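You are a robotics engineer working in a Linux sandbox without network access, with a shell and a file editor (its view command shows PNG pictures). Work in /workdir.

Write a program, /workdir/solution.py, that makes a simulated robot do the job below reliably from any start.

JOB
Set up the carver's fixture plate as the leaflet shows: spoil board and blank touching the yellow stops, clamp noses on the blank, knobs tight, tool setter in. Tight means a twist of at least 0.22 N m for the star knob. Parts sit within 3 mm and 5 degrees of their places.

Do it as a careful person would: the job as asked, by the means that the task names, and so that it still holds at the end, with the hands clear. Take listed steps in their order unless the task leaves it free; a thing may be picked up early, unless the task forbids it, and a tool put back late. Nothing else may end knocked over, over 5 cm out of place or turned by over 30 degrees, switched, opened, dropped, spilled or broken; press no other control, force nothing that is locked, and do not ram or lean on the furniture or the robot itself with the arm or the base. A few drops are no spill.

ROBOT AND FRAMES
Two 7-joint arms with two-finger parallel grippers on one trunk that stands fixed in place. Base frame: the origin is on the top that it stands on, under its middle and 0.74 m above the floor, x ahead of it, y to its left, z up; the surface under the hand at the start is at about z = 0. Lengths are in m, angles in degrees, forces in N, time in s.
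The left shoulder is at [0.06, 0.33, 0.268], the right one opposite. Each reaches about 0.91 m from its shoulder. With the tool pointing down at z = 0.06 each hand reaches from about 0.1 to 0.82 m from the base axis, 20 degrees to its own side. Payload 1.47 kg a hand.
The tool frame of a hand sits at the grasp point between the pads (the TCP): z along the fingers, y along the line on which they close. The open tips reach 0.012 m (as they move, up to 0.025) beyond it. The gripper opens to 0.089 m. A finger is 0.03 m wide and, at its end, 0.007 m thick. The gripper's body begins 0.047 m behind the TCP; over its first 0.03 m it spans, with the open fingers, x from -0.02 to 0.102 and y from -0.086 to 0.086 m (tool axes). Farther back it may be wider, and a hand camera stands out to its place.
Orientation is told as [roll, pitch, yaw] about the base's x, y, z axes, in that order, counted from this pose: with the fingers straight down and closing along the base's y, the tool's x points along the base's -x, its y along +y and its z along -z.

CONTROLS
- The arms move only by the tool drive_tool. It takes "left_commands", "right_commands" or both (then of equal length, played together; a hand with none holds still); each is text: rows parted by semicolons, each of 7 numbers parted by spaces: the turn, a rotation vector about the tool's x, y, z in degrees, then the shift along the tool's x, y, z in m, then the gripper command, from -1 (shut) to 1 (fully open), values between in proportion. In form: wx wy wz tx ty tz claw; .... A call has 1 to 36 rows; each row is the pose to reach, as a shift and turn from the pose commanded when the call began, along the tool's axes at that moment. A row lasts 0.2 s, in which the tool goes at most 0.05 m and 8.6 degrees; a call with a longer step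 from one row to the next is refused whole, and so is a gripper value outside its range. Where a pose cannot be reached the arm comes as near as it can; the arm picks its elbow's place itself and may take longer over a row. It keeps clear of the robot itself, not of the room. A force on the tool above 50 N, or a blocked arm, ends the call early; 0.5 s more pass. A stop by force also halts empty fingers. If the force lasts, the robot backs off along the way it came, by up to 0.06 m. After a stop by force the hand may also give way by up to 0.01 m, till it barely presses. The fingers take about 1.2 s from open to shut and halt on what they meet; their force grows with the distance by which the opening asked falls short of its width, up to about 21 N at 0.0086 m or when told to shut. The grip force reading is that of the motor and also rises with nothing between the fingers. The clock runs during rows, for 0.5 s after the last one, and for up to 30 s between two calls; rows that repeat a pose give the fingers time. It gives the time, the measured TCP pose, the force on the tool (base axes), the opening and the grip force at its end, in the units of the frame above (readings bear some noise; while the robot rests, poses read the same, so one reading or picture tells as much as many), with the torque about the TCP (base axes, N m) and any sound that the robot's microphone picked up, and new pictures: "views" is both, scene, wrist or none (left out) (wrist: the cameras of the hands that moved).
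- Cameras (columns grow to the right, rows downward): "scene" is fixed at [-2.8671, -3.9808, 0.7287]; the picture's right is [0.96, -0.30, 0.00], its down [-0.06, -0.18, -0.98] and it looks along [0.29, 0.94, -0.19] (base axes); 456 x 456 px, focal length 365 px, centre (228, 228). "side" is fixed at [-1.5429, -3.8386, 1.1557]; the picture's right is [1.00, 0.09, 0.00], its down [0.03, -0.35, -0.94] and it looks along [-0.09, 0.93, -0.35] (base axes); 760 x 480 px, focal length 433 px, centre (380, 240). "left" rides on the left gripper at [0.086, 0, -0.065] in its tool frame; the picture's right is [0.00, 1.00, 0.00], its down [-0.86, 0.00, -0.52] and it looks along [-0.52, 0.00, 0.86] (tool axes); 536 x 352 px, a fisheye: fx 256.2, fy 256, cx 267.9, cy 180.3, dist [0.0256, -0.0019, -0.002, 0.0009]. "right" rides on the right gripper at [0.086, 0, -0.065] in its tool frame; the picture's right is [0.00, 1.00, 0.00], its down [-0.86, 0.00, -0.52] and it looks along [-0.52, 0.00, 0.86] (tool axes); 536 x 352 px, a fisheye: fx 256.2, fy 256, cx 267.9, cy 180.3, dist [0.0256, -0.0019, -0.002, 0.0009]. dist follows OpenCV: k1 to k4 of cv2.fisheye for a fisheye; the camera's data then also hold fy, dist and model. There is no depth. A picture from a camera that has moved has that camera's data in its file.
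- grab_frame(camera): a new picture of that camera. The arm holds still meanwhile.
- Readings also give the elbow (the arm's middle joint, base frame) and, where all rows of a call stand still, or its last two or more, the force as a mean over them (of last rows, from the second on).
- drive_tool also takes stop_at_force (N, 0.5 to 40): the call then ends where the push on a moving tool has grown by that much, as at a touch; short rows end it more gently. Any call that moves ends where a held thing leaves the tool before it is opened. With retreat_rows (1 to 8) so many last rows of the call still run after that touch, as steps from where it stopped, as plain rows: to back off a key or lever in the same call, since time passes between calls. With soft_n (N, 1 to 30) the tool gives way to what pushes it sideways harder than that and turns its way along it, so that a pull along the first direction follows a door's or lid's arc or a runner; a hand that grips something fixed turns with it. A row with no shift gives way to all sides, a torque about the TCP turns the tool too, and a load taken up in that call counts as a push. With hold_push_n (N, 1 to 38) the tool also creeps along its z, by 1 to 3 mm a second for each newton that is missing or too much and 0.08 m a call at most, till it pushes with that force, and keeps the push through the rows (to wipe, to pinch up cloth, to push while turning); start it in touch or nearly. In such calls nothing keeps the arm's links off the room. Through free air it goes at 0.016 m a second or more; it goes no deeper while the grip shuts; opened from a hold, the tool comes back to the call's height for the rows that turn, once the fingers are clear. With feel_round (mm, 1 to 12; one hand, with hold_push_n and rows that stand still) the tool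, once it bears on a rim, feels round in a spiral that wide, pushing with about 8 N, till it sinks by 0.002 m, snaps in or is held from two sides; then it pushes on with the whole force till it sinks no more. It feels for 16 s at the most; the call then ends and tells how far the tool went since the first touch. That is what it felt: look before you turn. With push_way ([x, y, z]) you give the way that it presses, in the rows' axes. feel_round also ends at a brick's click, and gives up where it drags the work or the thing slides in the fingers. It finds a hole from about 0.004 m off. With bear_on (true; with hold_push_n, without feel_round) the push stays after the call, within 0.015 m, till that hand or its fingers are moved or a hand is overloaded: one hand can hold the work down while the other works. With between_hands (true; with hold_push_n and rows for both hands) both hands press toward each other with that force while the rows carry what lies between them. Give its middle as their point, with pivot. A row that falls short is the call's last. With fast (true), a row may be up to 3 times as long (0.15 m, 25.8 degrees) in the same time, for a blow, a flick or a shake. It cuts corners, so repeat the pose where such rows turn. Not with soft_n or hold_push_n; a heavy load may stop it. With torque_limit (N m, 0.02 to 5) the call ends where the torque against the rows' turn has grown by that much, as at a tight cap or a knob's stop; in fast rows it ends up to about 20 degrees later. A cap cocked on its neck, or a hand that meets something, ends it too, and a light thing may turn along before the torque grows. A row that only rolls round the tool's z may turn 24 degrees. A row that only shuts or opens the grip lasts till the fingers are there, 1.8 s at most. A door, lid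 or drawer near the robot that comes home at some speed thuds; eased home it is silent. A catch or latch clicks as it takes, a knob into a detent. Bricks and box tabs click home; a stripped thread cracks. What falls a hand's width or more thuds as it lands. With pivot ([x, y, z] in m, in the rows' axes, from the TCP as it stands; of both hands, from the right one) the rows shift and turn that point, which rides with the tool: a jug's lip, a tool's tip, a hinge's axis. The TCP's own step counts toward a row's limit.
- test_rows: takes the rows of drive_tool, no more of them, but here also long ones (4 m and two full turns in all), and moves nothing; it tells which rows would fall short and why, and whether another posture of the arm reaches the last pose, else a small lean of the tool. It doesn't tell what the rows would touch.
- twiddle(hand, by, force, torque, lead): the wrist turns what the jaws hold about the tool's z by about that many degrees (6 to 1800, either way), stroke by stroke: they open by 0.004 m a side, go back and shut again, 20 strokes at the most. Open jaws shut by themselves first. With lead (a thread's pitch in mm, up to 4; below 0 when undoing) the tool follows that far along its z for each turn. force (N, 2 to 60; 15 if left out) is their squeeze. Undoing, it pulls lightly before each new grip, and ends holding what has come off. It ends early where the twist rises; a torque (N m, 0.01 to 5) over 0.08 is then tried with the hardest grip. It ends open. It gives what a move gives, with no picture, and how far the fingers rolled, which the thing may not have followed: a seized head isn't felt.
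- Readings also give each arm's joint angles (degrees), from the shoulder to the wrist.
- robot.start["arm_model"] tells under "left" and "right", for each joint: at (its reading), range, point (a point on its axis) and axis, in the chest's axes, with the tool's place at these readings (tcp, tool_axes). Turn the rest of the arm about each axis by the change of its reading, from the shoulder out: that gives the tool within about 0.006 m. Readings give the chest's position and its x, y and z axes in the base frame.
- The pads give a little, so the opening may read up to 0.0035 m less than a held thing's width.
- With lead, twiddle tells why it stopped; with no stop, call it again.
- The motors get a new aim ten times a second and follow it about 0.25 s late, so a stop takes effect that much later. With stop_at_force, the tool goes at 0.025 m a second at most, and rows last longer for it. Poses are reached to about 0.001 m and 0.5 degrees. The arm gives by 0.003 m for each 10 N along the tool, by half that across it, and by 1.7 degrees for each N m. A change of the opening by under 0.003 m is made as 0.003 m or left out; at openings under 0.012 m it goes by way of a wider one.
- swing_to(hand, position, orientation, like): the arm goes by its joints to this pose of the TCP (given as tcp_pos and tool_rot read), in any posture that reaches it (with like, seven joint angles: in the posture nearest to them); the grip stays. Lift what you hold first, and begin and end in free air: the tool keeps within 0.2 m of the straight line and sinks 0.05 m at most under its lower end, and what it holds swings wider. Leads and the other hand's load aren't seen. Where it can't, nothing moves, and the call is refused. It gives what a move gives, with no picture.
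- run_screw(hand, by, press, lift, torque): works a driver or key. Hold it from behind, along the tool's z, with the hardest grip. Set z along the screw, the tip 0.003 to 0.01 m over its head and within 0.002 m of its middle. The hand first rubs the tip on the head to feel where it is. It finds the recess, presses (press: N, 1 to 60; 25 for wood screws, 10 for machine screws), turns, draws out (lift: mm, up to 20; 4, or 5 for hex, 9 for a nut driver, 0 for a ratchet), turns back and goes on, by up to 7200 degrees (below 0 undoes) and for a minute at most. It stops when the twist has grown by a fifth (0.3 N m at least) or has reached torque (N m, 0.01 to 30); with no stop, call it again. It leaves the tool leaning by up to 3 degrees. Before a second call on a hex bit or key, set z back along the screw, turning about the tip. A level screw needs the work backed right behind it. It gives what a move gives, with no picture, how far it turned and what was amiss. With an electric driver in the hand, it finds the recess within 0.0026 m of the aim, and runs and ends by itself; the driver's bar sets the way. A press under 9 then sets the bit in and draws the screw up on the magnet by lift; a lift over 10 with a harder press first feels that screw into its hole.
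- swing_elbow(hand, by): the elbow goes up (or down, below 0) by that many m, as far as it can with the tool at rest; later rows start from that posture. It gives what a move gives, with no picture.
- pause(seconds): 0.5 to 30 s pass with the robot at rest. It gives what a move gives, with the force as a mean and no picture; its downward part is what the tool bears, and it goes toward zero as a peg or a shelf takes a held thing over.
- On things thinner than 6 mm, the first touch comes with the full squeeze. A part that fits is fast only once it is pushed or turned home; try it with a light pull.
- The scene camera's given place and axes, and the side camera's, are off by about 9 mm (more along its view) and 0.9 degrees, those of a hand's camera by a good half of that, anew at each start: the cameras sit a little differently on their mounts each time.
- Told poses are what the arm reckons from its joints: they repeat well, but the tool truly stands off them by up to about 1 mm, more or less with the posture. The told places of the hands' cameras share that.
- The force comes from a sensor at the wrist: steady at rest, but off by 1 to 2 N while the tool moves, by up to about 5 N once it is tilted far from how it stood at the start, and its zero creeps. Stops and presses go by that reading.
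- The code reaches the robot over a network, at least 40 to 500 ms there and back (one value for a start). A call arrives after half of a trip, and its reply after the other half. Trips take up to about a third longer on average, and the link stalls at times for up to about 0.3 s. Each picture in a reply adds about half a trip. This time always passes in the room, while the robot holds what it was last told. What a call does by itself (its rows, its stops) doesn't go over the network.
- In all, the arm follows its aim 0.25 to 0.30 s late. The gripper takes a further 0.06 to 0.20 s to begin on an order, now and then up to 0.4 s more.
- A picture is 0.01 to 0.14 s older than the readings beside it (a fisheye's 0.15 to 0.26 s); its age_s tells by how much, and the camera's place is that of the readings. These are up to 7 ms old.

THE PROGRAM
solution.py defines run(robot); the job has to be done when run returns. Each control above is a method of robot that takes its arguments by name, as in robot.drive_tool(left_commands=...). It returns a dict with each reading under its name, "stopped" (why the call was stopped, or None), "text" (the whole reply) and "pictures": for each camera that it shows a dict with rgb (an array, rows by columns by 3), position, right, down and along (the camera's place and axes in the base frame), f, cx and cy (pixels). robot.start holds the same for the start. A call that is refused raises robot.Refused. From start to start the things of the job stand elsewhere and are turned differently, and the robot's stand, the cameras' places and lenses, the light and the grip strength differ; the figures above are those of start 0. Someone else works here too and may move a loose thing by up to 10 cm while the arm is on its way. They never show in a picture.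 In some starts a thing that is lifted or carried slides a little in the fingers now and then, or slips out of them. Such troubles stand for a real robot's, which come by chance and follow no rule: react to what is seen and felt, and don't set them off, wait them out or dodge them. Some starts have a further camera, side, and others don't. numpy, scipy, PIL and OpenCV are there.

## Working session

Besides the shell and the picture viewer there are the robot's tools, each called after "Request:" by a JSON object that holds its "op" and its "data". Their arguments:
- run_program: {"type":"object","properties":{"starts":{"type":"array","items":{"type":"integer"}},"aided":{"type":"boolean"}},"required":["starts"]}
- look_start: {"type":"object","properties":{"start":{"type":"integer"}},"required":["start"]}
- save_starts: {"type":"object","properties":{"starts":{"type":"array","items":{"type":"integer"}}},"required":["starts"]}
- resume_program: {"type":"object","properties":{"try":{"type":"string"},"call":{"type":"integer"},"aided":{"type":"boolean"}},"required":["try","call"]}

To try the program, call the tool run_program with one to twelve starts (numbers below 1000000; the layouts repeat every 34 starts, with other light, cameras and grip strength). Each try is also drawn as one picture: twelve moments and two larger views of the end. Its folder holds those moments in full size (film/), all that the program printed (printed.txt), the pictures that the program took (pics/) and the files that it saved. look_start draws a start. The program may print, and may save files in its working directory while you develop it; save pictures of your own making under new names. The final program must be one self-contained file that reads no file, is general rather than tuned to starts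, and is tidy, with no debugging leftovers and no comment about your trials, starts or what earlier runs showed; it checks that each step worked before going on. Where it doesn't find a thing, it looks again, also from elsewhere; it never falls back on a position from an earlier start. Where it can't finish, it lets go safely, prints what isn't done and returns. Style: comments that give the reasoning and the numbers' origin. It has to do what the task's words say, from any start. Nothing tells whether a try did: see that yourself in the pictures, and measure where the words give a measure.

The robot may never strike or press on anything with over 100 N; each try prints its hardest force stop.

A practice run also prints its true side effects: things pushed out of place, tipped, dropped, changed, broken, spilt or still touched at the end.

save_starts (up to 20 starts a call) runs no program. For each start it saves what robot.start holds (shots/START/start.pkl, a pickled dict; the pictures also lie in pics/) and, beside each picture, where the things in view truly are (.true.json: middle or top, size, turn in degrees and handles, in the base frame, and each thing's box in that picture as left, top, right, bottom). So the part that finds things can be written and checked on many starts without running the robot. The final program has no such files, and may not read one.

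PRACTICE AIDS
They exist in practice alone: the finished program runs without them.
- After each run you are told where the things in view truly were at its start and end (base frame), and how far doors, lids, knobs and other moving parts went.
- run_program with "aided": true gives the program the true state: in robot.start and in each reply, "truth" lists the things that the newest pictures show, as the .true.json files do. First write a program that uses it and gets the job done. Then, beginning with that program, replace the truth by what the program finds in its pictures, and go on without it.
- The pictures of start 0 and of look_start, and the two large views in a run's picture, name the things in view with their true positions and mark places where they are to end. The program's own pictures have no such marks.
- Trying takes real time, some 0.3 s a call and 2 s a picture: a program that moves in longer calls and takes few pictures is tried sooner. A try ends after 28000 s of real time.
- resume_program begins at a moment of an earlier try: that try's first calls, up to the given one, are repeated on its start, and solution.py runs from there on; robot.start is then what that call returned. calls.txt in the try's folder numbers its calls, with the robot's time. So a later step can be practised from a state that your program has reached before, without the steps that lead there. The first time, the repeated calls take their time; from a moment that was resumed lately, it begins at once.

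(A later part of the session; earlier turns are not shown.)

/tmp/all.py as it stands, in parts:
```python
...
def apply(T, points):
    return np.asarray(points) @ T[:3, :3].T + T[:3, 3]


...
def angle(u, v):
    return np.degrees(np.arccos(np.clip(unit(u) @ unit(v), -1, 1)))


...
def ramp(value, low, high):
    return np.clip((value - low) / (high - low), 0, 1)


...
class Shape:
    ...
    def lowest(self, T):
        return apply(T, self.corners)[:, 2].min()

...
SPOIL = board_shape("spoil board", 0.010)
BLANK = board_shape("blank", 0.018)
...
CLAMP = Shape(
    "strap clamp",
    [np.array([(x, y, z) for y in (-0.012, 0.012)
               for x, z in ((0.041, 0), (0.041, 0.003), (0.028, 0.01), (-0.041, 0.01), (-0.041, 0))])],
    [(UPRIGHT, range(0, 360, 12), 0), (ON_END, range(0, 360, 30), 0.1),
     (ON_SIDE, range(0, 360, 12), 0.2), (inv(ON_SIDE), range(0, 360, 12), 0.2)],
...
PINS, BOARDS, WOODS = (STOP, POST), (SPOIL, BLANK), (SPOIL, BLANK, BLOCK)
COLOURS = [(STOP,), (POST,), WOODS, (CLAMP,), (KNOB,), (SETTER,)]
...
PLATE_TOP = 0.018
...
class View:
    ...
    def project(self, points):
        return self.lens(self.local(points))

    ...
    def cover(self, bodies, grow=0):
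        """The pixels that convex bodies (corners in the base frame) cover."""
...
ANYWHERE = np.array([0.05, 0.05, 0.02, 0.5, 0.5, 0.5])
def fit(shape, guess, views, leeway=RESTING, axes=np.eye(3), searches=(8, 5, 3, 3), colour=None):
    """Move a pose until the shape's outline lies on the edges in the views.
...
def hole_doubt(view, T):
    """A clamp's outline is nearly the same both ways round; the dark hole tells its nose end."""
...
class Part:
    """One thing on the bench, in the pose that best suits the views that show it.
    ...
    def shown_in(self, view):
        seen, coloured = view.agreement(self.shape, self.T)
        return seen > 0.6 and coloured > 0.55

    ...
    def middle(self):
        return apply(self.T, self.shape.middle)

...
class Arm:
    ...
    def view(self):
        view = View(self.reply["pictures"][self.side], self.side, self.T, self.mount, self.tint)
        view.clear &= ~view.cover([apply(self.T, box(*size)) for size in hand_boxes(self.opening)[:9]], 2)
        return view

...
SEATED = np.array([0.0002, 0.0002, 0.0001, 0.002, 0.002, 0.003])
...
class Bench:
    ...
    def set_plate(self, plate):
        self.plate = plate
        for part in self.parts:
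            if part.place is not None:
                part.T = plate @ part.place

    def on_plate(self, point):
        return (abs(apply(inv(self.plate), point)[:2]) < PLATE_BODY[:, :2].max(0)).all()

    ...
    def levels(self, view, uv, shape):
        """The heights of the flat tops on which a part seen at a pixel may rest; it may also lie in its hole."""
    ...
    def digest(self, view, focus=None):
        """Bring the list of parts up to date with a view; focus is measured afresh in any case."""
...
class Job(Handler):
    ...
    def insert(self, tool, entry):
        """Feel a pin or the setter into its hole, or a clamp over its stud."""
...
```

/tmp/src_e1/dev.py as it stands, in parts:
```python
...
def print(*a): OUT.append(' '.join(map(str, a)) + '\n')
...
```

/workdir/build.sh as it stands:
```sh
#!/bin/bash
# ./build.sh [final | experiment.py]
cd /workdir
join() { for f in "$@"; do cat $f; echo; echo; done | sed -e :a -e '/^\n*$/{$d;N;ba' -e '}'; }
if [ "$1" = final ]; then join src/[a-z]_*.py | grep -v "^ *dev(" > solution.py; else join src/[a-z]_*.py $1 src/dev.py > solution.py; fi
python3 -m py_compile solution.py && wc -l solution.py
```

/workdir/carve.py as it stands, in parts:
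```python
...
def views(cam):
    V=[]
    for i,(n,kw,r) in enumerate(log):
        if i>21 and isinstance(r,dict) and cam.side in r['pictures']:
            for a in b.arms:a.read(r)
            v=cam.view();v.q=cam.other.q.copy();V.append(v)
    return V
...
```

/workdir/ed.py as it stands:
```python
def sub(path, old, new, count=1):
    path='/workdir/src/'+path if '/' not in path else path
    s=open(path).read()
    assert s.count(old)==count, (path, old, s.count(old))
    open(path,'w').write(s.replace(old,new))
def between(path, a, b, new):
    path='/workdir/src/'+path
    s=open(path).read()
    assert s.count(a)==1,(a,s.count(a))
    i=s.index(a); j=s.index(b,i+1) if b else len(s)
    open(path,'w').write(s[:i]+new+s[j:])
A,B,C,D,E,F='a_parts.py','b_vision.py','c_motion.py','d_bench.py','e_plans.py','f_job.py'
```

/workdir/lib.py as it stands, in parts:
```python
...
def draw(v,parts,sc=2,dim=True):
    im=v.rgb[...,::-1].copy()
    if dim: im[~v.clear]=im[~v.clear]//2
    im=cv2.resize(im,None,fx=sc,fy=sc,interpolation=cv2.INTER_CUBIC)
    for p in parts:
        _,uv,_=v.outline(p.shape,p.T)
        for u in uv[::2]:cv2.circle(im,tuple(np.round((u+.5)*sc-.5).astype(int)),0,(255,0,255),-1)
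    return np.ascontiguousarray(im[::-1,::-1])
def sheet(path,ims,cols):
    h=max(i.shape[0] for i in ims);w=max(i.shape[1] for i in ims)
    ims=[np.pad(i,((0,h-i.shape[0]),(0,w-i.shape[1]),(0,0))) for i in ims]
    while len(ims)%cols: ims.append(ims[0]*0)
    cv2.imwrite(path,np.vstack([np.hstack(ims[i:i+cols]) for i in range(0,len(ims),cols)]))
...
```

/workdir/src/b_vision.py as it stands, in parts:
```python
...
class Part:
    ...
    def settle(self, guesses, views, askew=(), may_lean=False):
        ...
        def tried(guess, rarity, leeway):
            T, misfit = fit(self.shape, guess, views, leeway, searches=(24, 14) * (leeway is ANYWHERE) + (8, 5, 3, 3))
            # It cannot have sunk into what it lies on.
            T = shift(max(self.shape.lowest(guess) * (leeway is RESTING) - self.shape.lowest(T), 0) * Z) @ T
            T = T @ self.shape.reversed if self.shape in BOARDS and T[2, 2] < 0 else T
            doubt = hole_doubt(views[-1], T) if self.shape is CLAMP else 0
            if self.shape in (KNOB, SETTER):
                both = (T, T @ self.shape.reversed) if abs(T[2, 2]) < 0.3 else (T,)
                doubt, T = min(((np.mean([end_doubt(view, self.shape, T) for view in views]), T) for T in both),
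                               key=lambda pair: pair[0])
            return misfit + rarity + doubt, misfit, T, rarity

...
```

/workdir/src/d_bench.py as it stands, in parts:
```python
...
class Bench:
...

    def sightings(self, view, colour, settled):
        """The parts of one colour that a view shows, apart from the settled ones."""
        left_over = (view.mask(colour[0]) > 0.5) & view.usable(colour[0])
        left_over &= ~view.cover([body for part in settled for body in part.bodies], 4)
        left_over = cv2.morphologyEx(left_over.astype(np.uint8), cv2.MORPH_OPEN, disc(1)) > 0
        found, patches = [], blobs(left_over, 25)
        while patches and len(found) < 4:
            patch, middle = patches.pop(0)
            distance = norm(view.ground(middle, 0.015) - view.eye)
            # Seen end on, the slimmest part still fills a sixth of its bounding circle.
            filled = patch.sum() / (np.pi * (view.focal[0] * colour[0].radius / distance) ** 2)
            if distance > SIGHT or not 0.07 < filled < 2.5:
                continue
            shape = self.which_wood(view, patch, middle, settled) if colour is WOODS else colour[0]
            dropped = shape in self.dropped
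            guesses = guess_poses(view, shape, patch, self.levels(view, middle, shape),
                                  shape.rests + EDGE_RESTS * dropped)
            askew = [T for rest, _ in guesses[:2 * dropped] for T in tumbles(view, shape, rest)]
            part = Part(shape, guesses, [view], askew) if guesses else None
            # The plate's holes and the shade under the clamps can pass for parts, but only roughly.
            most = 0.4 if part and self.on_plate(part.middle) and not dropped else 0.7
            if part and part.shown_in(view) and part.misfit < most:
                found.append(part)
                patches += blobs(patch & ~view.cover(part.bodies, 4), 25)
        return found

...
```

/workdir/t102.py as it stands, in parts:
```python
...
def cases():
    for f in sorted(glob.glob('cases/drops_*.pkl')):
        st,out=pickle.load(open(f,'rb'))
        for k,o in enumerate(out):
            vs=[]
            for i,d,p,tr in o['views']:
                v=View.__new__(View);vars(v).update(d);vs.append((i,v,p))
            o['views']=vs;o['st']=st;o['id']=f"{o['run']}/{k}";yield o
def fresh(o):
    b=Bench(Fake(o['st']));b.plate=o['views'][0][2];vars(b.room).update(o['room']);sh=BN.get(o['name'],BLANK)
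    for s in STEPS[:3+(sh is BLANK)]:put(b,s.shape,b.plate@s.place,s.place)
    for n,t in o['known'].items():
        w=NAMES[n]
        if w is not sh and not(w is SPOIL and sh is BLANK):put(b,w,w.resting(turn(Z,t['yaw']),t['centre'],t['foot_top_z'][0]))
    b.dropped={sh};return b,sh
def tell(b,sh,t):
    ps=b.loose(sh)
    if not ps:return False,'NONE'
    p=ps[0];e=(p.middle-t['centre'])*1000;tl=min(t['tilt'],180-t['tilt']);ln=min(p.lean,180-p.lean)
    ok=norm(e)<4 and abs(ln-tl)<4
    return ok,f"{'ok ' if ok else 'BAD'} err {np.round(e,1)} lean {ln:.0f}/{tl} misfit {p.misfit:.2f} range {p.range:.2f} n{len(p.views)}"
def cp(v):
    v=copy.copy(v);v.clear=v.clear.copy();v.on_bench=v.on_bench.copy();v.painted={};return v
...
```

```bash
cd /workdir && export OMP_NUM_THREADS=1 && (time python3 t102.py > /tmp/t102_before.txt) 2>&1 | grep real & cd /workdir && sleep 5 && cat > e_a.py <<'EOF'
import sys; sys.path.insert(0,'/workdir')
from ed import *
sub(D,'''        left_over &= ~view.cover([body for part in settled for body in part.bodies], 4)
''','''        left_over &= ~view.cover([body for part in settled if not self.covered(part, view) for body in part.bodies], 4)
''')
sub(D,'''    def sightings(self, view, colour, settled):''','''    def covered(self, part, view):
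        """Whether a dropped blank seems to lie on the spoil board: about half of that one's outline is then gone."""
        return part.shape is SPOIL and BLANK in self.dropped and fit(SPOIL, part.T, [view], SEATED * 10)[1] > 0.4

    def sightings(self, view, colour, settled):''')
sub(D,'''            part = Part(shape, guesses, [view], askew) if guesses else None
            # The plate's holes and the shade under the clamps can pass for parts, but only roughly.
            most = 0.4 if part and self.on_plate(part.middle) and not dropped else 0.7
            if part and part.shown_in(view) and part.misfit < most:
''','''            if not guesses:
                continue
            part = Part(shape, guesses, [view], askew)
            # The plate's holes and the shade under the clamps can pass for parts, but only roughly.
            most = 0.4 if self.on_plate(part.middle) and not dropped else 0.7
            # A blank that seems to have sunk into the spoil board is that board itself.
            sunken = dropped and part.middle[2] < min(self.levels(view, view.project(part.middle), shape)) + 0.002
            if part.shown_in(view) and part.misfit < most and not sunken:
''')
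EOF
python3 e_a.py && export OMP_NUM_THREADS=1 && (time python3 t102.py > /tmp/t102_after.txt) 2>&1 | grep real; wait; tail -1 /tmp/t102_before.txt; tail -1 /tmp/t102_after.txt; sed -E 's/ [0-9.]+s / /' /tmp/t102_before.txt > /tmp/b; sed -E 's/ [0-9.]+s / /' /tmp/t102_after.txt > /tmp/a; diff -U1 /tmp/b /tmp/a | cut -c1-170 | head -120
```

```text
real	3m24.226s
real	3m39.709s
[(('one', False), 68), (('one', np.True_), 109), (('seq', False), 34), (('seq', np.True_), 143)]
[(('one', False), 57), (('one', np.True_), 120), (('seq', False), 21), (('seq', np.True_), 156)]
--- /tmp/b	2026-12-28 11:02:45.607297210 +0000
+++ /tmp/a	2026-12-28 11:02:45.610812983 +0000
@@ -81,9 +81,9 @@
 == 055_start3/2 blank [0.323, 0.016, 0.044] 16
-   373 ok  err [ 0.5  1.  -1.1] lean 17/16 misfit 0.34 range 0.18 n1            | ok  err [ 0.5  1.  -1.1] lean 17/16 misfit 0.34 range 0.18 n1 
-   382 NONE                                                                     | ok  err [ 0.5  1.  -1.1] lean 17/16 misfit 0.34 range 0.18 n1 
-   384 NONE                                                                     | ok  err [ 0.5  1.  -1.1] lean 17/16 misfit 0.34 range 0.18 n1 
-   397 BAD err [ 12.2 -20.8   8.1] lean 19/16 misfit 0.53 range 0.28 n1         | ok  err [ 0.3  0.9 -0.5] lean 17/16 misfit 0.45 range 0.18 n2 
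-   445 BAD err [ 9.9 -3.   7.6] lean 18/16 misfit 0.45 range 0.31 n1            | ok  err [ 0.4  0.4 -1.1] lean 17/16 misfit 0.44 range 0.18 n3 
-   447 BAD err [-18.5  -4.7  20.7] lean 25/16 misfit 0.53 range 0.27 n1         | ok  err [ 0.5  1.7 -0.3] lean 17/16 misfit 0.39 range 0.18 n2 
-   468 BAD err [-11.9  18.8 -17. ] lean 0/16 misfit 0.61 range 0.38 n1          | ok  err [ 0.4  1.2 -0.5] lean 16/16 misfit 0.42 range 0.18 n3 
+   373 ok  err [ 0.5  1.  -1.1] lean 17/16 misfit 0.35 range 0.18 n1            | ok  err [ 0.5  1.  -1.1] lean 17/16 misfit 0.35 range 0.18 n1 
+   382 BAD err [ 10.9 -17.6   9.6] lean 20/16 misfit 0.42 range 0.25 n1         | ok  err [ 0.6  0.9 -0.9] lean 18/16 misfit 0.43 range 0.18 n2 
+   384 BAD err [ 0.3  0.9 -4.2] lean 9/16 misfit 0.34 range 0.26 n1             | BAD err [ 0.4  1.2 -6.8] lean 0/16 misfit 0.50 range 0.18 n3 
+   397 BAD err [ -2.3 -19.2   0.7] lean 69/16 misfit 0.54 range 0.30 n1         | ok  err [ 0.5  0.9 -0.4] lean 16/16 misfit 0.45 range 0.18 n3 
+   445 BAD err [10.3 -3.   7.8] lean 17/16 misfit 0.46 range 0.31 n1            | BAD err [ 0.6  1.5 -6.9] lean 0/16 misfit 0.49 range 0.18 n3 
+   447 BAD err [-21.  -28.3  36.5] lean 14/16 misfit 0.50 range 0.24 n1         | BAD err [-4.7  0.1  5.5] lean 18/16 misfit 0.39 range 0.29 n1 
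+   468 BAD err [ 87.1 -75.7 106.8] lean 50/16 misfit 0.51 range 0.20 n1         | BAD err [-4.7  0.1  5.5] lean 18/16 misfit 0.39 range 0.29 n1 
 == 055_start5/0 spoil board [0.38, 0.296, 0.035] 15
@@ -101,5 +101,5 @@
 == 056_start11/1 blank [0.272, 0.199, 0.046] 7
-   267 ok  err [-0.1  1.9 -1.7] lean 6/7 misfit 0.26 range 0.15 n1              | ok  err [-0.1  1.9 -1.7] lean 6/7 misfit 0.26 range 0.15 n1 
-   270 ok  err [-0.1  1.1 -1.5] lean 7/7 misfit 0.31 range 0.14 n1              | ok  err [-0.2  0.9 -1.6] lean 7/7 misfit 0.29 range 0.14 n2 
-   272 BAD err [ 0.4 -0.1  0.4] lean 33/7 misfit 0.48 range 0.19 n1             | ok  err [-0.6  0.6 -1.2] lean 7/7 misfit 0.35 range 0.14 n3 
+   267 ok  err [-0.   1.9 -1.7] lean 6/7 misfit 0.26 range 0.15 n1              | ok  err [-0.   1.9 -1.7] lean 6/7 misfit 0.26 range 0.15 n1 
+   270 ok  err [-0.3  0.8 -1.5] lean 7/7 misfit 0.31 range 0.14 n1              | ok  err [-0.2  0.9 -1.6] lean 7/7 misfit 0.29 range 0.14 n2 
+   272 BAD err [23.5 22.8 32.4] lean 57/7 misfit 0.49 range 0.14 n1             | BAD err [23.5 22.6 32.9] lean 58/7 misfit 0.49 range 0.14 n1 
 == 056_start11/2 spoil board [0.28, 0.148, 0.023] 0
@@ -121,16 +121,16 @@
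 == 056_start15/2 blank [0.329, 0.189, 0.042] 13
-   250 NONE                                                                     | NONE ['spoil', 'post ']
-   258 NONE                                                                     | NONE ['spoil', 'post ']
-   272 ok  err [ 0.6 -1.  -0.6] lean 13/13 misfit 0.31 range 0.31 n1            | ok  err [ 0.6 -1.  -0.6] lean 13/13 misfit 0.31 range 0.31 n1 
-   275 NONE                                                                     | ok  err [ 0.6 -1.  -0.6] lean 13/13 misfit 0.31 range 0.31 n1 
-   277 ok  err [-0.4  0.4 -0. ] lean 15/13 misfit 0.46 range 0.21 n1            | ok  err [-0.5 -0.3 -0.3] lean 13/13 misfit 0.40 range 0.21 n2 
-   279 ok  err [ 0.3  0.5 -1. ] lean 13/13 misfit 0.31 range 0.20 n1            | ok  err [ 0.   0.1 -0.1] lean 13/13 misfit 0.37 range 0.20 n3 
+   250 BAD err [ 2.2 -2.  -4.9] lean 0/13 misfit 0.52 range 0.22 n1             | BAD err [ 2.2 -2.  -4.9] lean 0/13 misfit 0.52 range 0.22 n1 
+   258 BAD err [ 1.  -2.1 -5. ] lean 0/13 misfit 0.54 range 0.28 n1             | ok  err [-1.6  0.7  2.4] lean 14/13 misfit 0.46 range 0.21 n2 
+   272 ok  err [ 0.9 -0.9 -0.8] lean 13/13 misfit 0.32 range 0.31 n1            | ok  err [ 0.  -0.7 -0.5] lean 14/13 misfit 0.40 range 0.21 n3 
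+   275 ok  err [-0.   0.1 -1.1] lean 13/13 misfit 0.32 range 0.19 n1            | ok  err [-0.2  0.  -0.1] lean 13/13 misfit 0.40 range 0.19 n3 
+   277 BAD err [ 0.3  3.1 -5. ] lean 0/13 misfit 0.56 range 0.21 n1             | ok  err [-0.4  0.2 -0.2] lean 14/13 misfit 0.41 range 0.19 n3 
+   279 ok  err [ 0.3  0.5 -1. ] lean 13/13 misfit 0.32 range 0.20 n1            | ok  err [ 0.   0.2 -0.2] lean 13/13 misfit 0.37 range 0.19 n3 
 == 056_start15/3 blank [0.325, 0.197, 0.037] 0
-   295 NONE                                                                     | NONE ['spoil', 'post ']
-   297 NONE                                                                     | NONE ['spoil', 'post ']
-   303 NONE                                                                     | NONE ['spoil', 'post ']
-   311 NONE                                                                     | NONE ['spoil', 'post ']
-   317 NONE                                                                     | NONE ['spoil', 'post ']
-   319 BAD err [-8.8 -5.4 -9.7] lean 0/0 misfit 0.54 range 0.32 n1              | BAD err [-8.8 -5.4 -9.7] lean 0/0 misfit 0.54 range 0.32 n1 
-   321 BAD err [16.6  6.5 18.2] lean 20/0 misfit 0.33 range 0.18 n1             | ok  err [-0.7 -0.  -1.5] lean 1/0 misfit 0.43 range 0.20 n2 
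+   295 ok  err [-0.8 -0.6  0.1] lean 0/0 misfit 0.27 range 0.19 n1              | ok  err [-0.8 -0.6  0.1] lean 0/0 misfit 0.27 range 0.19 n1 
+   297 NONE                                                                     | ok  err [-0.8 -0.6  0.1] lean 0/0 misfit 0.27 range 0.19 n1 
+   303 ok  err [-1.3 -0.8  0. ] lean 0/0 misfit 0.33 range 0.28 n1              | ok  err [-1.1 -0.6  0.3] lean 0/0 misfit 0.31 range 0.19 n2 
+   311 BAD err [15.8  9.1 32.5] lean 31/0 misfit 0.34 range 0.20 n1             | ok  err [-0.7  0.1  0.3] lean 0/0 misfit 0.42 range 0.24 n2 
+   317 NONE                                                                     | ok  err [-0.7  0.1  0.3] lean 0/0 misfit 0.42 range 0.24 n2 
+   319 BAD err [2.  3.7 0.1] lean 0/0 misfit 0.55 range 0.31 n1                 | ok  err [-0.6  0.5  0.4] lean 0/0 misfit 0.45 range 0.24 n3 
+   321 BAD err [16.6  6.5 18.2] lean 20/0 misfit 0.33 range 0.18 n1             | ok  err [-0.1 -0.1  0.2] lean 0/0 misfit 0.40 range 0.20 n3 
 == 056_start17/0 spoil board [0.324, -0.101, 0.023] 0
@@ -152,4 +152,4 @@
    302 ok  err [-0.6  0.5 -1.8] lean 9/9 misfit 0.37 range 0.18 n1              | ok  err [-0.6  0.5 -1.8] lean 9/9 misfit 0.37 range 0.18 n1 
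-   308 ok  err [-0.4 -0.  -0.3] lean 11/9 misfit 0.33 range 0.18 n1             | ok  err [-0.6  0.1 -0.8] lean 12/9 misfit 0.35 range 0.19 n1 
-   314 ok  err [-0.3  0.  -0.9] lean 9/9 misfit 0.34 range 0.19 n1              | ok  err [-0.2  0.  -1. ] lean 9/9 misfit 0.34 range 0.19 n2 
+   308 ok  err [-0.5  0.1 -0.8] lean 11/9 misfit 0.33 range 0.19 n1             | ok  err [-0.2  0.4 -2.2] lean 9/9 misfit 0.39 range 0.18 n2 
+   314 ok  err [-0.3  0.  -1. ] lean 9/9 misfit 0.34 range 0.19 n1              | ok  err [-0.4  0.2 -0.7] lean 9/9 misfit 0.35 range 0.17 n3 
 == 056_start2/0 spoil board [0.329, 0.335, 0.034] 25
@@ -165,13 +165,13 @@
 == 056_start2/3 blank [0.317, 0.253, 0.043] 15
-   323 ok  err [-1.5  0.3 -1.3] lean 14/15 misfit 0.42 range 0.18 n1            | ok  err [-1.5  0.3 -1.3] lean 14/15 misfit 0.42 range 0.18 n1 
-   326 ok  err [-1.4 -0.2 -1.6] lean 15/15 misfit 0.34 range 0.19 n1            | ok  err [-1.4 -0.1 -1.7] lean 15/15 misfit 0.39 range 0.18 n2 
-   328 BAD err [-13.2   3.6 -15.9] lean 0/15 misfit 0.50 range 0.21 n1          | ok  err [-1.6 -0.6 -0.5] lean 15/15 misfit 0.41 range 0.17 n3 
+   323 ok  err [-1.6  0.3 -1.4] lean 14/15 misfit 0.43 range 0.18 n1            | ok  err [-1.6  0.3 -1.4] lean 14/15 misfit 0.43 range 0.18 n1 
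+   326 ok  err [-1.4 -0.2 -1.5] lean 15/15 misfit 0.35 range 0.19 n1            | ok  err [-1.4 -0.1 -1.7] lean 15/15 misfit 0.39 range 0.18 n2 
+   328 ok  err [-2.4 -1.1 -1.7] lean 16/15 misfit 0.42 range 0.19 n1            | ok  err [-1.6 -0.6 -0.5] lean 15/15 misfit 0.41 range 0.17 n3 
 == 056_start2/4 blank [0.326, 0.196, 0.037] 180
-   367 NONE                                                                     | NONE ['spoil', 'post ']
-   369 NONE                                                                     | NONE ['spoil', 'post ']
-   375 NONE                                                                     | NONE ['spoil', 'post ']
-   383 NONE                                                                     | NONE ['spoil', 'post ']
-   389 NONE                                                                     | NONE ['spoil', 'post ']
-   391 ok  err [-1.2 -2.2 -1.5] lean 0/0 misfit 0.43 range 0.30 n1              | ok  err [-1.2 -2.2 -1.5] lean 0/0 misfit 0.43 range 0.30 n1 
-   394 NONE                                                                     | ok  err [-1.2 -2.2 -1.5] lean 0/0 misfit 0.43 range 0.30 n1 
+   367 BAD err [0.6 2.6 9.8] lean 5/0 misfit 0.45 range 0.18 n1                 | BAD err [0.6 2.6 9.8] lean 5/0 misfit 0.45 range 0.18 n1 
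+   369 BAD err [15.7 14.6 31.2] lean 36/0 misfit 0.35 range 0.26 n1             | ok  err [-0.4 -0.5  0. ] lean 0/0 misfit 0.42 range 0.19 n2 
+   375 NONE                                                                     | ok  err [-0.4 -0.5  0. ] lean 0/0 misfit 0.42 range 0.19 n2 
+   383 ok  err [-0.9 -0.6  0. ] lean 0/0 misfit 0.28 range 0.22 n1              | ok  err [-1.  -0.6  0.1] lean 0/0 misfit 0.38 range 0.19 n3 
+   389 ok  err [-1.   0.7  0. ] lean 0/0 misfit 0.33 range 0.31 n1              | ok  err [-0.8  0.3  0.3] lean 0/0 misfit 0.34 range 0.19 n3 
+   391 ok  err [-0.1 -1.6  0.1] lean 0/0 misfit 0.43 range 0.30 n1              | ok  err [-0.6 -1.1  0.1] lean 0/0 misfit 0.39 range 0.19 n3 
+   394 ok  err [-0.8 -0.7  0.2] lean 0/0 misfit 0.26 range 0.17 n1              | ok  err [-0.9 -0.7  0.2] lean 0/0 misfit 0.31 range 0.17 n3 
 == 056_start3/0 spoil board [0.339, 0.058, 0.038] 37
@@ -189,12 +189,12 @@
    274 ok  err [ 0.7 -0.3 -1.2] lean 12/12 misfit 0.33 range 0.19 n1            | ok  err [ 0.7 -0.3 -1.2] lean 12/12 misfit 0.33 range 0.19 n1 
-   277 ok  err [ 0.7  0.3 -1.4] lean 13/12 misfit 0.35 range 0.18 n1            | ok  err [ 0.7  0.2 -1.2] lean 13/12 misfit 0.35 range 0.18 n2 
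-   279 ok  err [ 0.9  0.6 -1.5] lean 12/12 misfit 0.44 range 0.20 n1            | ok  err [ 0.7  0.4 -1.5] lean 12/12 misfit 0.38 range 0.18 n3 
+   277 ok  err [ 0.7  0.3 -1.4] lean 13/12 misfit 0.35 range 0.18 n1            | ok  err [ 0.7  0.2 -1.3] lean 13/12 misfit 0.35 range 0.18 n2 
+   279 ok  err [ 0.9  0.5 -1.7] lean 12/12 misfit 0.44 range 0.20 n1            | ok  err [ 0.7  0.4 -1.5] lean 12/12 misfit 0.39 range 0.18 n3 
 == 056_start3/4 blank [0.329, -0.008, 0.037] 180
-   295 NONE                                                                     | NONE ['spoil', 'post ']
-   297 NONE                                                                     | NONE ['spoil', 'post ']
-   303 NONE                                                                     | NONE ['spoil', 'post ']
-   305 NONE                                                                     | NONE ['spoil', 'post ']
-   311 NONE                                                                     | NONE ['spoil', 'post ']
-   320 BAD err [-9.2  0.9 -9.9] lean 0/0 misfit 0.42 range 0.30 n1              | BAD err [-9.2  0.9 -9.9] lean 0/0 misfit 0.42 range 0.30 n1 
-   322 NONE                                                                     | BAD err [-9.2  0.9 -9.9] lean 0/0 misfit 0.42 range 0.30 n1 
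+   295 ok  err [0.1 2.7 0.5] lean 0/0 misfit 0.28 range 0.18 n1                 | ok  err [0.1 2.7 0.5] lean 0/0 misfit 0.28 range 0.18 n1 
+   297 ok  err [-0.2  1.4  0. ] lean 0/0 misfit 0.31 range 0.30 n1              | ok  err [-0.4  2.6  0.7] lean 0/0 misfit 0.32 range 0.18 n2 
+   303 BAD err [ 7.6  5.9 20.6] lean 10/0 misfit 0.25 range 0.25 n1             | ok  err [0.9 2.  0.5] lean 0/0 misfit 0.39 range 0.18 n3 
+   305 ok  err [0.1 1.4 0. ] lean 0/0 misfit 0.21 range 0.27 n1                 | ok  err [0.1 2.4 0.9] lean 1/0 misfit 0.31 range 0.18 n3 
+   311 BAD err [15.2  2.3 15.6] lean 14/0 misfit 0.37 range 0.20 n1             | ok  err [ 1.1 -0.   0.5] lean 0/0 misfit 0.37 range 0.19 n3 
+   320 ok  err [ 1.1 -1.4  0.1] lean 0/0 misfit 0.34 range 0.29 n1              | ok  err [ 0.7 -0.8  0.1] lean 0/0 misfit 0.35 range 0.19 n3 
+   322 ok  err [1.  0.3 0. ] lean 0/0 misfit 0.32 range 0.19 n1                 | ok  err [0.9 0.2 0.1] lean 0/0 misfit 0.34 range 0.19 n3 
 == 056_start3/5 blank [0.29, 0.202, 0.018] 159
@@ -219,2 +219,2 @@
    222 ok  err [ 0.3  1.2 -1.3] lean 52/51 misfit 0.07 range 0.19 n1            | ok  err [ 0.4  0.7 -0.8] lean 52/51 misfit 0.07 range 0.17 n3 
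-[(('one', False), 68), (('one', np.True_), 109), (('seq', False), 34), (('seq', np.True_), 143)]
+[(('one', False), 57), (('one', np.True_), 120), (('seq', False), 21), (('seq', np.True_), 156)]
```

```bash
cd /workdir && export OMP_NUM_THREADS=1 && cat > e_a.py <<'EOF'
import sys; sys.path.insert(0,'/workdir')
from ed import *
sub(B,'''            doubt = hole_doubt(views[-1], T) if self.shape is CLAMP else 0
''','''            doubt = hole_doubt(views[-1], T) if self.shape is CLAMP else 0
            # A dropped board seldom ends wholly above the spoil board's top.
            doubt += 0.25 * ramp(self.shape.lowest(T) - PLATE_TOP, 0.012, 0.03) * (leeway is ANYWHERE)
''')
EOF
python3 e_a.py && (python3 t102.py 055_start3/2 056_start11/1 056_start15/1 056_start15/2 056_start15/3 056_start17/3 > /tmp/a1.txt & python3 t102.py 056_start17/4 056_start2/3 056_start2/4 056_start3/3 056_start3/4 056_start3/5 > /tmp/a2.txt; wait); cat /tmp/a1.txt /tmp/a2.txt | cut -c1-160
```

```text
== 055_start3/2 blank [0.323, 0.016, 0.044] 16
   373 0.4s ok  err [ 0.5  1.  -1.1] lean 17/16 misfit 0.35 range 0.18 n1            | ok  err [ 0.5  1.  -1.1] lean 17/16 misfit 0.35 range 0.18 n1 
   382 0.3s BAD err [ 10.9 -17.6   9.6] lean 20/16 misfit 0.42 range 0.25 n1         | ok  err [ 0.6  0.9 -0.9] lean 18/16 misfit 0.43 range 0.18 n2 
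   384 0.3s BAD err [ 0.3  0.9 -4.2] lean 9/16 misfit 0.34 range 0.26 n1             | BAD err [ 0.4  1.2 -6.8] lean 0/16 misfit 0.50 range 0.18 n3 
   397 0.4s BAD err [ -2.3 -19.2   0.7] lean 69/16 misfit 0.54 range 0.30 n1         | ok  err [ 0.5  0.9 -0.4] lean 16/16 misfit 0.45 range 0.18 n3 
   445 0.4s BAD err [53.6  0.3 44.5] lean 88/16 misfit 0.46 range 0.26 n1            | ok  err [ 0.5  0.9 -0.4] lean 16/16 misfit 0.45 range 0.18 n3 
   447 0.4s BAD err [-22.7 -23.5  32.2] lean 87/16 misfit 0.51 range 0.25 n1         | BAD err [-5.3 -0.1  6.1] lean 18/16 misfit 0.39 range 0.29 n1 
   468 0.9s BAD err [ 14.3 -28.1  29.2] lean 58/16 misfit 0.52 range 0.32 n1         | ok  err [ 0.3  2.  -0.6] lean 15/16 misfit 0.46 range 0.30 n2 
== 056_start11/1 blank [0.272, 0.199, 0.046] 7
   267 1.3s ok  err [-0.   1.9 -1.7] lean 6/7 misfit 0.26 range 0.15 n1              | ok  err [-0.   1.9 -1.7] lean 6/7 misfit 0.26 range 0.15 n1 
   270 1.4s ok  err [-0.3  0.8 -1.5] lean 7/7 misfit 0.31 range 0.14 n1              | ok  err [-0.2  0.9 -1.6] lean 7/7 misfit 0.29 range 0.14 n2 
   272 0.6s BAD err [23.5 22.8 32.4] lean 57/7 misfit 0.49 range 0.14 n1             | BAD err [23.5 22.6 32.9] lean 58/7 misfit 0.49 range 0.14 n1 
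== 056_start15/1 blank [0.343, 0.396, 0.021] 7
   227 0.3s ok  err [-0.   0.4 -0.2] lean 8/7 misfit 0.24 range 0.22 n1              | ok  err [-0.   0.4 -0.2] lean 8/7 misfit 0.24 range 0.22 n1 
   230 0.7s ok  err [-0.7  0.  -0.2] lean 7/7 misfit 0.26 range 0.21 n1              | ok  err [-0.6  0.   0.6] lean 8/7 misfit 0.26 range 0.21 n2 
   232 0.3s ok  err [-1.6 -0.4  2.3] lean 9/7 misfit 0.26 range 0.21 n1              | ok  err [-0.6 -0.2  0.5] lean 8/7 misfit 0.27 range 0.21 n3 
   234 0.3s ok  err [-0.7  0.5 -0.6] lean 7/7 misfit 0.22 range 0.22 n1              | ok  err [-0.5  0.3 -0.2] lean 7/7 misfit 0.26 range 0.21 n3 
== 056_start15/2 blank [0.329, 0.189, 0.042] 13
   250 0.5s BAD err [ 2.2 -2.  -4.9] lean 0/13 misfit 0.52 range 0.22 n1             | BAD err [ 2.2 -2.  -4.9] lean 0/13 misfit 0.52 range 0.22 n1 
   258 0.3s BAD err [ 1.  -2.1 -5. ] lean 0/13 misfit 0.54 range 0.28 n1             | ok  err [-1.6  0.7  2.4] lean 14/13 misfit 0.46 range 0.21 n2 
   272 0.4s ok  err [ 0.9 -0.9 -0.8] lean 13/13 misfit 0.32 range 0.31 n1            | ok  err [ 0.  -0.7 -0.5] lean 14/13 misfit 0.40 range 0.21 n3 
   275 0.5s ok  err [-0.   0.1 -1.1] lean 13/13 misfit 0.32 range 0.19 n1            | ok  err [-0.2  0.  -0.1] lean 13/13 misfit 0.40 range 0.19 n3 
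   277 0.3s BAD err [ 0.3  3.1 -5. ] lean 0/13 misfit 0.56 range 0.21 n1             | ok  err [-0.4  0.2 -0.2] lean 14/13 misfit 0.41 range 0.19 n3 
   279 0.4s ok  err [ 0.3  0.5 -1. ] lean 13/13 misfit 0.32 range 0.20 n1            | ok  err [ 0.   0.2 -0.2] lean 13/13 misfit 0.37 range 0.19 n3 
== 056_start15/3 blank [0.325, 0.197, 0.037] 0
   295 0.4s ok  err [-0.8 -0.6  0.1] lean 0/0 misfit 0.27 range 0.19 n1              | ok  err [-0.8 -0.6  0.1] lean 0/0 misfit 0.27 range 0.19 n1 
   297 0.1s NONE                                                                     | ok  err [-0.8 -0.6  0.1] lean 0/0 misfit 0.27 range 0.19 n1 
   303 0.3s ok  err [-1.3 -0.8  0. ] lean 0/0 misfit 0.33 range 0.28 n1              | ok  err [-1.1 -0.6  0.3] lean 0/0 misfit 0.31 range 0.19 n2 
   311 0.3s BAD err [15.8  9.1 32.5] lean 31/0 misfit 0.34 range 0.20 n1             | ok  err [-0.7  0.1  0.3] lean 0/0 misfit 0.42 range 0.24 n2 
   317 0.0s NONE                                                                     | ok  err [-0.7  0.1  0.3] lean 0/0 misfit 0.42 range 0.24 n2 
   319 0.4s BAD err [2.  3.7 0.1] lean 0/0 misfit 0.55 range 0.31 n1                 | ok  err [-0.6  0.5  0.4] lean 0/0 misfit 0.45 range 0.24 n3 
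   321 0.4s BAD err [16.6  6.5 18.2] lean 20/0 misfit 0.33 range 0.18 n1             | ok  err [-0.1 -0.1  0.2] lean 0/0 misfit 0.40 range 0.20 n3 
== 056_start17/3 blank [0.38, 0.001, 0.032] 12
   281 0.4s BAD err [-0.6  0.5 -4.9] lean 0/12 misfit 0.23 range 0.19 n1             | BAD err [-0.6  0.5 -4.9] lean 0/12 misfit 0.23 range 0.19 n1 
   284 0.4s ok  err [ 0.2 -0.9 -1.1] lean 11/12 misfit 0.19 range 0.16 n1            | BAD err [-0.3  0.8 -4.9] lean 0/12 misfit 0.26 range 0.16 n2 
   286 1.2s ok  err [-0.5 -0.2 -0.8] lean 12/12 misfit 0.29 range 0.20 n1            | ok  err [-0.4  0.  -0.4] lean 12/12 misfit 0.23 range 0.16 n3 
[(('one', np.False_), 16), (('one', np.True_), 14), (('seq', np.False_), 6), (('seq', np.True_), 24)]
== 056_start17/4 blank [0.332, -0.056, 0.045] 9
   302 1.2s ok  err [-0.6  0.5 -1.8] lean 9/9 misfit 0.37 range 0.18 n1              | ok  err [-0.6  0.5 -1.8] lean 9/9 misfit 0.37 range 0.18 n1 
   308 0.7s ok  err [-0.5  0.1 -0.8] lean 11/9 misfit 0.33 range 0.19 n1             | ok  err [-0.2  0.4 -2.2] lean 9/9 misfit 0.39 range 0.18 n2 
   314 1.1s ok  err [-0.3  0.  -1. ] lean 9/9 misfit 0.34 range 0.19 n1              | ok  err [-0.4  0.2 -0.7] lean 9/9 misfit 0.35 range 0.17 n3 
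== 056_start2/3 blank [0.317, 0.253, 0.043] 15
   323 1.1s ok  err [-1.6  0.3 -1.4] lean 14/15 misfit 0.43 range 0.18 n1            | ok  err [-1.6  0.3 -1.4] lean 14/15 misfit 0.43 range 0.18 n1 
   326 1.6s ok  err [-1.4 -0.2 -1.5] lean 15/15 misfit 0.35 range 0.19 n1            | ok  err [-1.4 -0.1 -1.7] lean 15/15 misfit 0.39 range 0.18 n2 
   328 0.5s ok  err [-2.4 -1.1 -1.7] lean 16/15 misfit 0.42 range 0.19 n1            | ok  err [-1.6 -0.6 -0.5] lean 15/15 misfit 0.41 range 0.17 n3 
== 056_start2/4 blank [0.326, 0.196, 0.037] 180
   367 0.4s BAD err [0.6 2.6 9.8] lean 5/0 misfit 0.45 range 0.18 n1                 | BAD err [0.6 2.6 9.8] lean 5/0 misfit 0.45 range 0.18 n1 
   369 0.3s BAD err [15.7 14.6 31.2] lean 36/0 misfit 0.35 range 0.26 n1             | ok  err [-0.4 -0.5  0. ] lean 0/0 misfit 0.42 range 0.19 n2 
   375 0.0s NONE                                                                     | ok  err [-0.4 -0.5  0. ] lean 0/0 misfit 0.42 range 0.19 n2 
   383 0.3s ok  err [-0.9 -0.6  0. ] lean 0/0 misfit 0.28 range 0.22 n1              | ok  err [-1.  -0.6  0.1] lean 0/0 misfit 0.38 range 0.19 n3 
   389 0.3s ok  err [-1.   0.7  0. ] lean 0/0 misfit 0.33 range 0.31 n1              | ok  err [-0.8  0.3  0.3] lean 0/0 misfit 0.34 range 0.19 n3 
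   391 0.4s ok  err [-0.1 -1.6  0.1] lean 0/0 misfit 0.43 range 0.30 n1              | ok  err [-0.6 -1.1  0.1] lean 0/0 misfit 0.39 range 0.19 n3 
   394 0.4s ok  err [-0.8 -0.7  0.2] lean 0/0 misfit 0.26 range 0.17 n1              | ok  err [-0.9 -0.7  0.2] lean 0/0 misfit 0.31 range 0.17 n3 
== 056_start3/3 blank [0.328, 0.043, 0.043] 168
   274 1.1s ok  err [ 0.7 -0.3 -1.2] lean 12/12 misfit 0.33 range 0.19 n1            | ok  err [ 0.7 -0.3 -1.2] lean 12/12 misfit 0.33 range 0.19 n1 
   277 1.5s ok  err [ 0.7  0.3 -1.4] lean 13/12 misfit 0.35 range 0.18 n1            | ok  err [ 0.7  0.2 -1.3] lean 13/12 misfit 0.35 range 0.18 n2 
   279 0.8s ok  err [ 0.9  0.5 -1.7] lean 12/12 misfit 0.44 range 0.20 n1            | ok  err [ 0.7  0.4 -1.5] lean 12/12 misfit 0.39 range 0.18 n3 
== 056_start3/4 blank [0.329, -0.008, 0.037] 180
   295 0.4s ok  err [0.1 2.7 0.5] lean 0/0 misfit 0.28 range 0.18 n1                 | ok  err [0.1 2.7 0.5] lean 0/0 misfit 0.28 range 0.18 n1 
   297 0.4s ok  err [-0.2  1.4  0. ] lean 0/0 misfit 0.31 range 0.30 n1              | ok  err [-0.4  2.6  0.7] lean 0/0 misfit 0.32 range 0.18 n2 
   303 0.3s BAD err [ 7.6  5.9 20.6] lean 10/0 misfit 0.25 range 0.25 n1             | ok  err [0.9 2.  0.5] lean 0/0 misfit 0.39 range 0.18 n3 
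   305 0.3s ok  err [0.1 1.4 0. ] lean 0/0 misfit 0.21 range 0.27 n1                 | ok  err [0.1 2.4 0.9] lean 1/0 misfit 0.31 range 0.18 n3 
   311 0.3s BAD err [15.2  2.3 15.6] lean 14/0 misfit 0.37 range 0.20 n1             | ok  err [ 1.1 -0.   0.5] lean 0/0 misfit 0.37 range 0.19 n3 
   320 0.5s ok  err [ 1.1 -1.4  0.1] lean 0/0 misfit 0.34 range 0.29 n1              | ok  err [ 0.7 -0.8  0.1] lean 0/0 misfit 0.35 range 0.19 n3 
   322 0.7s ok  err [1.  0.3 0. ] lean 0/0 misfit 0.32 range 0.19 n1                 | ok  err [0.9 0.2 0.1] lean 0/0 misfit 0.34 range 0.19 n3 
== 056_start3/5 blank [0.29, 0.202, 0.018] 159
   371 0.4s ok  err [-0.7  0.4  2.9] lean 21/21 misfit 0.18 range 0.19 n1            | ok  err [-0.7  0.4  2.9] lean 21/21 misfit 0.18 range 0.19 n1 
   376 0.3s BAD err [ 1.9 -1.3 -8.8] lean 0/21 misfit 0.23 range 0.21 n1             | ok  err [0.1 0.  1.2] lean 21/21 misfit 0.24 range 0.20 n2 
[(('one', np.False_), 6), (('one', np.True_), 19), (('seq', np.False_), 1), (('seq', np.True_), 24)]
```

```bash
cd /workdir && export OMP_NUM_THREADS=1 && cat > t107.py <<'EOF'
from t102 import *
lib.COLOURS[:]=[WOODS]
want={('056_start15/3',311),('056_start15/3',321),('056_start2/4',369),('056_start2/4',367),('056_start11/1',272),('055_start3/2',447),('055_start3/2',468),('056_start3/4',303),('055_start3/2',382)}
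_g=lib.guess_poses
def g(view,shape,patch,levels,rests):
    r=_g(view,shape,patch,levels,rests)
    if shape is BLANK:
        print('   levels',np.round(levels,3),[(round(angle(T[:3,2],Z)),np.round((apply(T,shape.middle)-TC)*1000).tolist(),ra) for T,ra in r]);PATCH.append(patch)
    return r
lib.guess_poses=g
ims=[]
for o in cases():
    for i,v,p in o['views']:
        if (o['id'],i) in want:
            TC=np.array(o['t']['centre']);PATCH=[]
            b,sh=fresh(o);b.set_plate(p);v1=cp(v);print(o['id'],i);b.digest(v1);print('   ',tell(b,sh,o['t'])[1])
            im=draw(v1,[q for q in b.parts if q.shape in WOODS],1)
            if PATCH:
                c,_=cv2.findContours(PATCH[0].astype(np.uint8),cv2.RETR_LIST,cv2.CHAIN_APPROX_NONE);im=np.ascontiguousarray(im);cv2.drawContours(im,c,-1,(0,255,255),1)
            ims.append(im)
sheet('v/p.png',ims,3)
EOF
python3 t107.py
```

```text
055_start3/2 382
   levels [0.028] [(0, [5.0, -9.0, -7.0], np.float64(0.0))]
    BAD err [ 10.9 -17.6   9.6] lean 20/16 misfit 0.42 range 0.25 n1
055_start3/2 447
   levels [0.028] [(0, [9.0, -18.0, -7.0], np.float64(0.0)), (90, [-7.0, -20.0, 12.0], np.float64(0.05))]
    BAD err [-22.7 -23.5  32.2] lean 87/16 misfit 0.51 range 0.25 n1
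055_start3/2 468
   levels [0.028] [(0, [5.0, -16.0, -7.0], np.float64(0.0)), (90, [22.0, -25.0, 12.0], np.float64(0.05))]
   levels [0.041 0.028 0.018] [(0, [7.0, -17.0, -17.0], np.float64(0.0)), (90, [24.0, -19.0, 2.0], np.float64(0.05))]
    BAD err [ 14.3 -28.1  29.2] lean 58/16 misfit 0.52 range 0.32 n1
056_start11/1 272
   levels [0.028] [(0, [10.0, -6.0, -9.0], np.float64(0.0))]
    BAD err [23.5 22.8 32.4] lean 57/7 misfit 0.49 range 0.14 n1
056_start15/3 311
   levels [0.028] [(0, [1.0, -1.0, -0.0], np.float64(0.0))]
    BAD err [15.8  9.1 32.5] lean 31/0 misfit 0.34 range 0.20 n1
056_start15/3 321
   levels [0.028] [(0, [7.0, -0.0, 0.0], np.float64(0.0))]
    BAD err [16.6  6.5 18.2] lean 20/0 misfit 0.33 range 0.18 n1
056_start2/4 367
   levels [0.028] [(0, [1.0, -0.0, 0.0], np.float64(0.0))]
    BAD err [0.6 2.6 9.8] lean 5/0 misfit 0.45 range 0.18 n1
056_start2/4 369
   levels [0.028] [(0, [4.0, -0.0, 0.0], np.float64(0.0))]
    BAD err [15.7 14.6 31.2] lean 36/0 misfit 0.35 range 0.26 n1
056_start3/4 303
   levels [0.028] [(0, [2.0, 2.0, 0.0], np.float64(0.0))]
    BAD err [ 7.6  5.9 20.6] lean 10/0 misfit 0.25 range 0.25 n1
```

View /workdir/v/p.png

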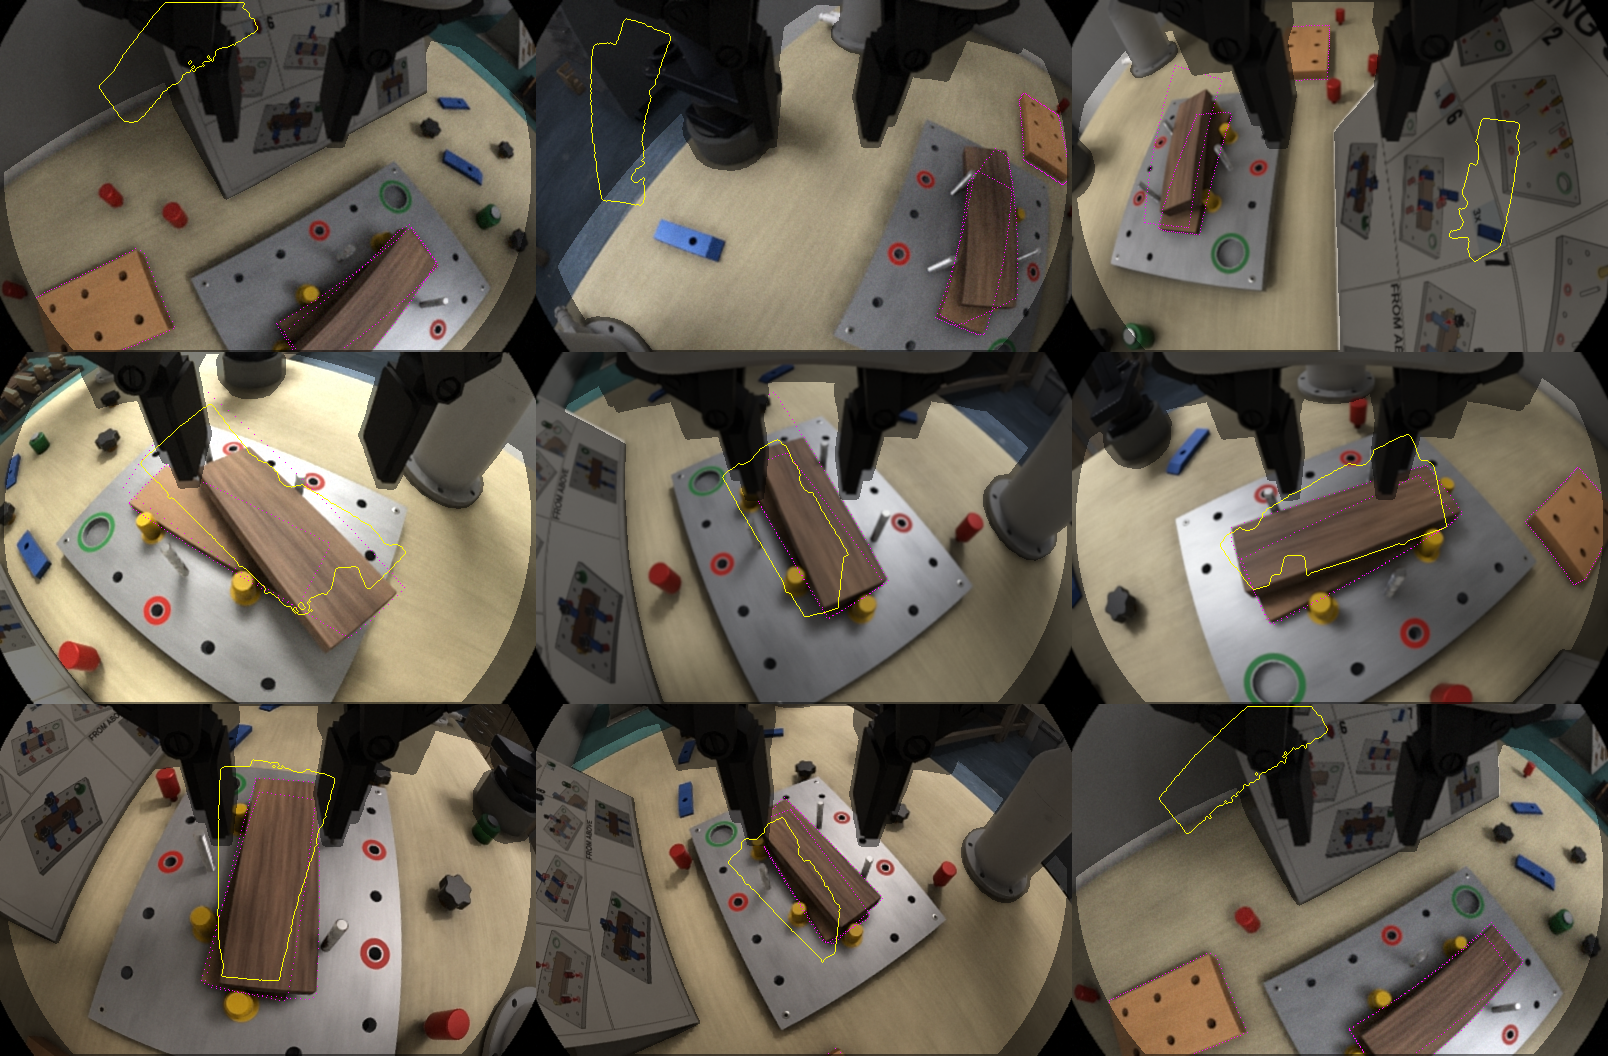

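```bash
cd /workdir && ./build.sh x_dropb.py
```

```text
2613 solution.py
```

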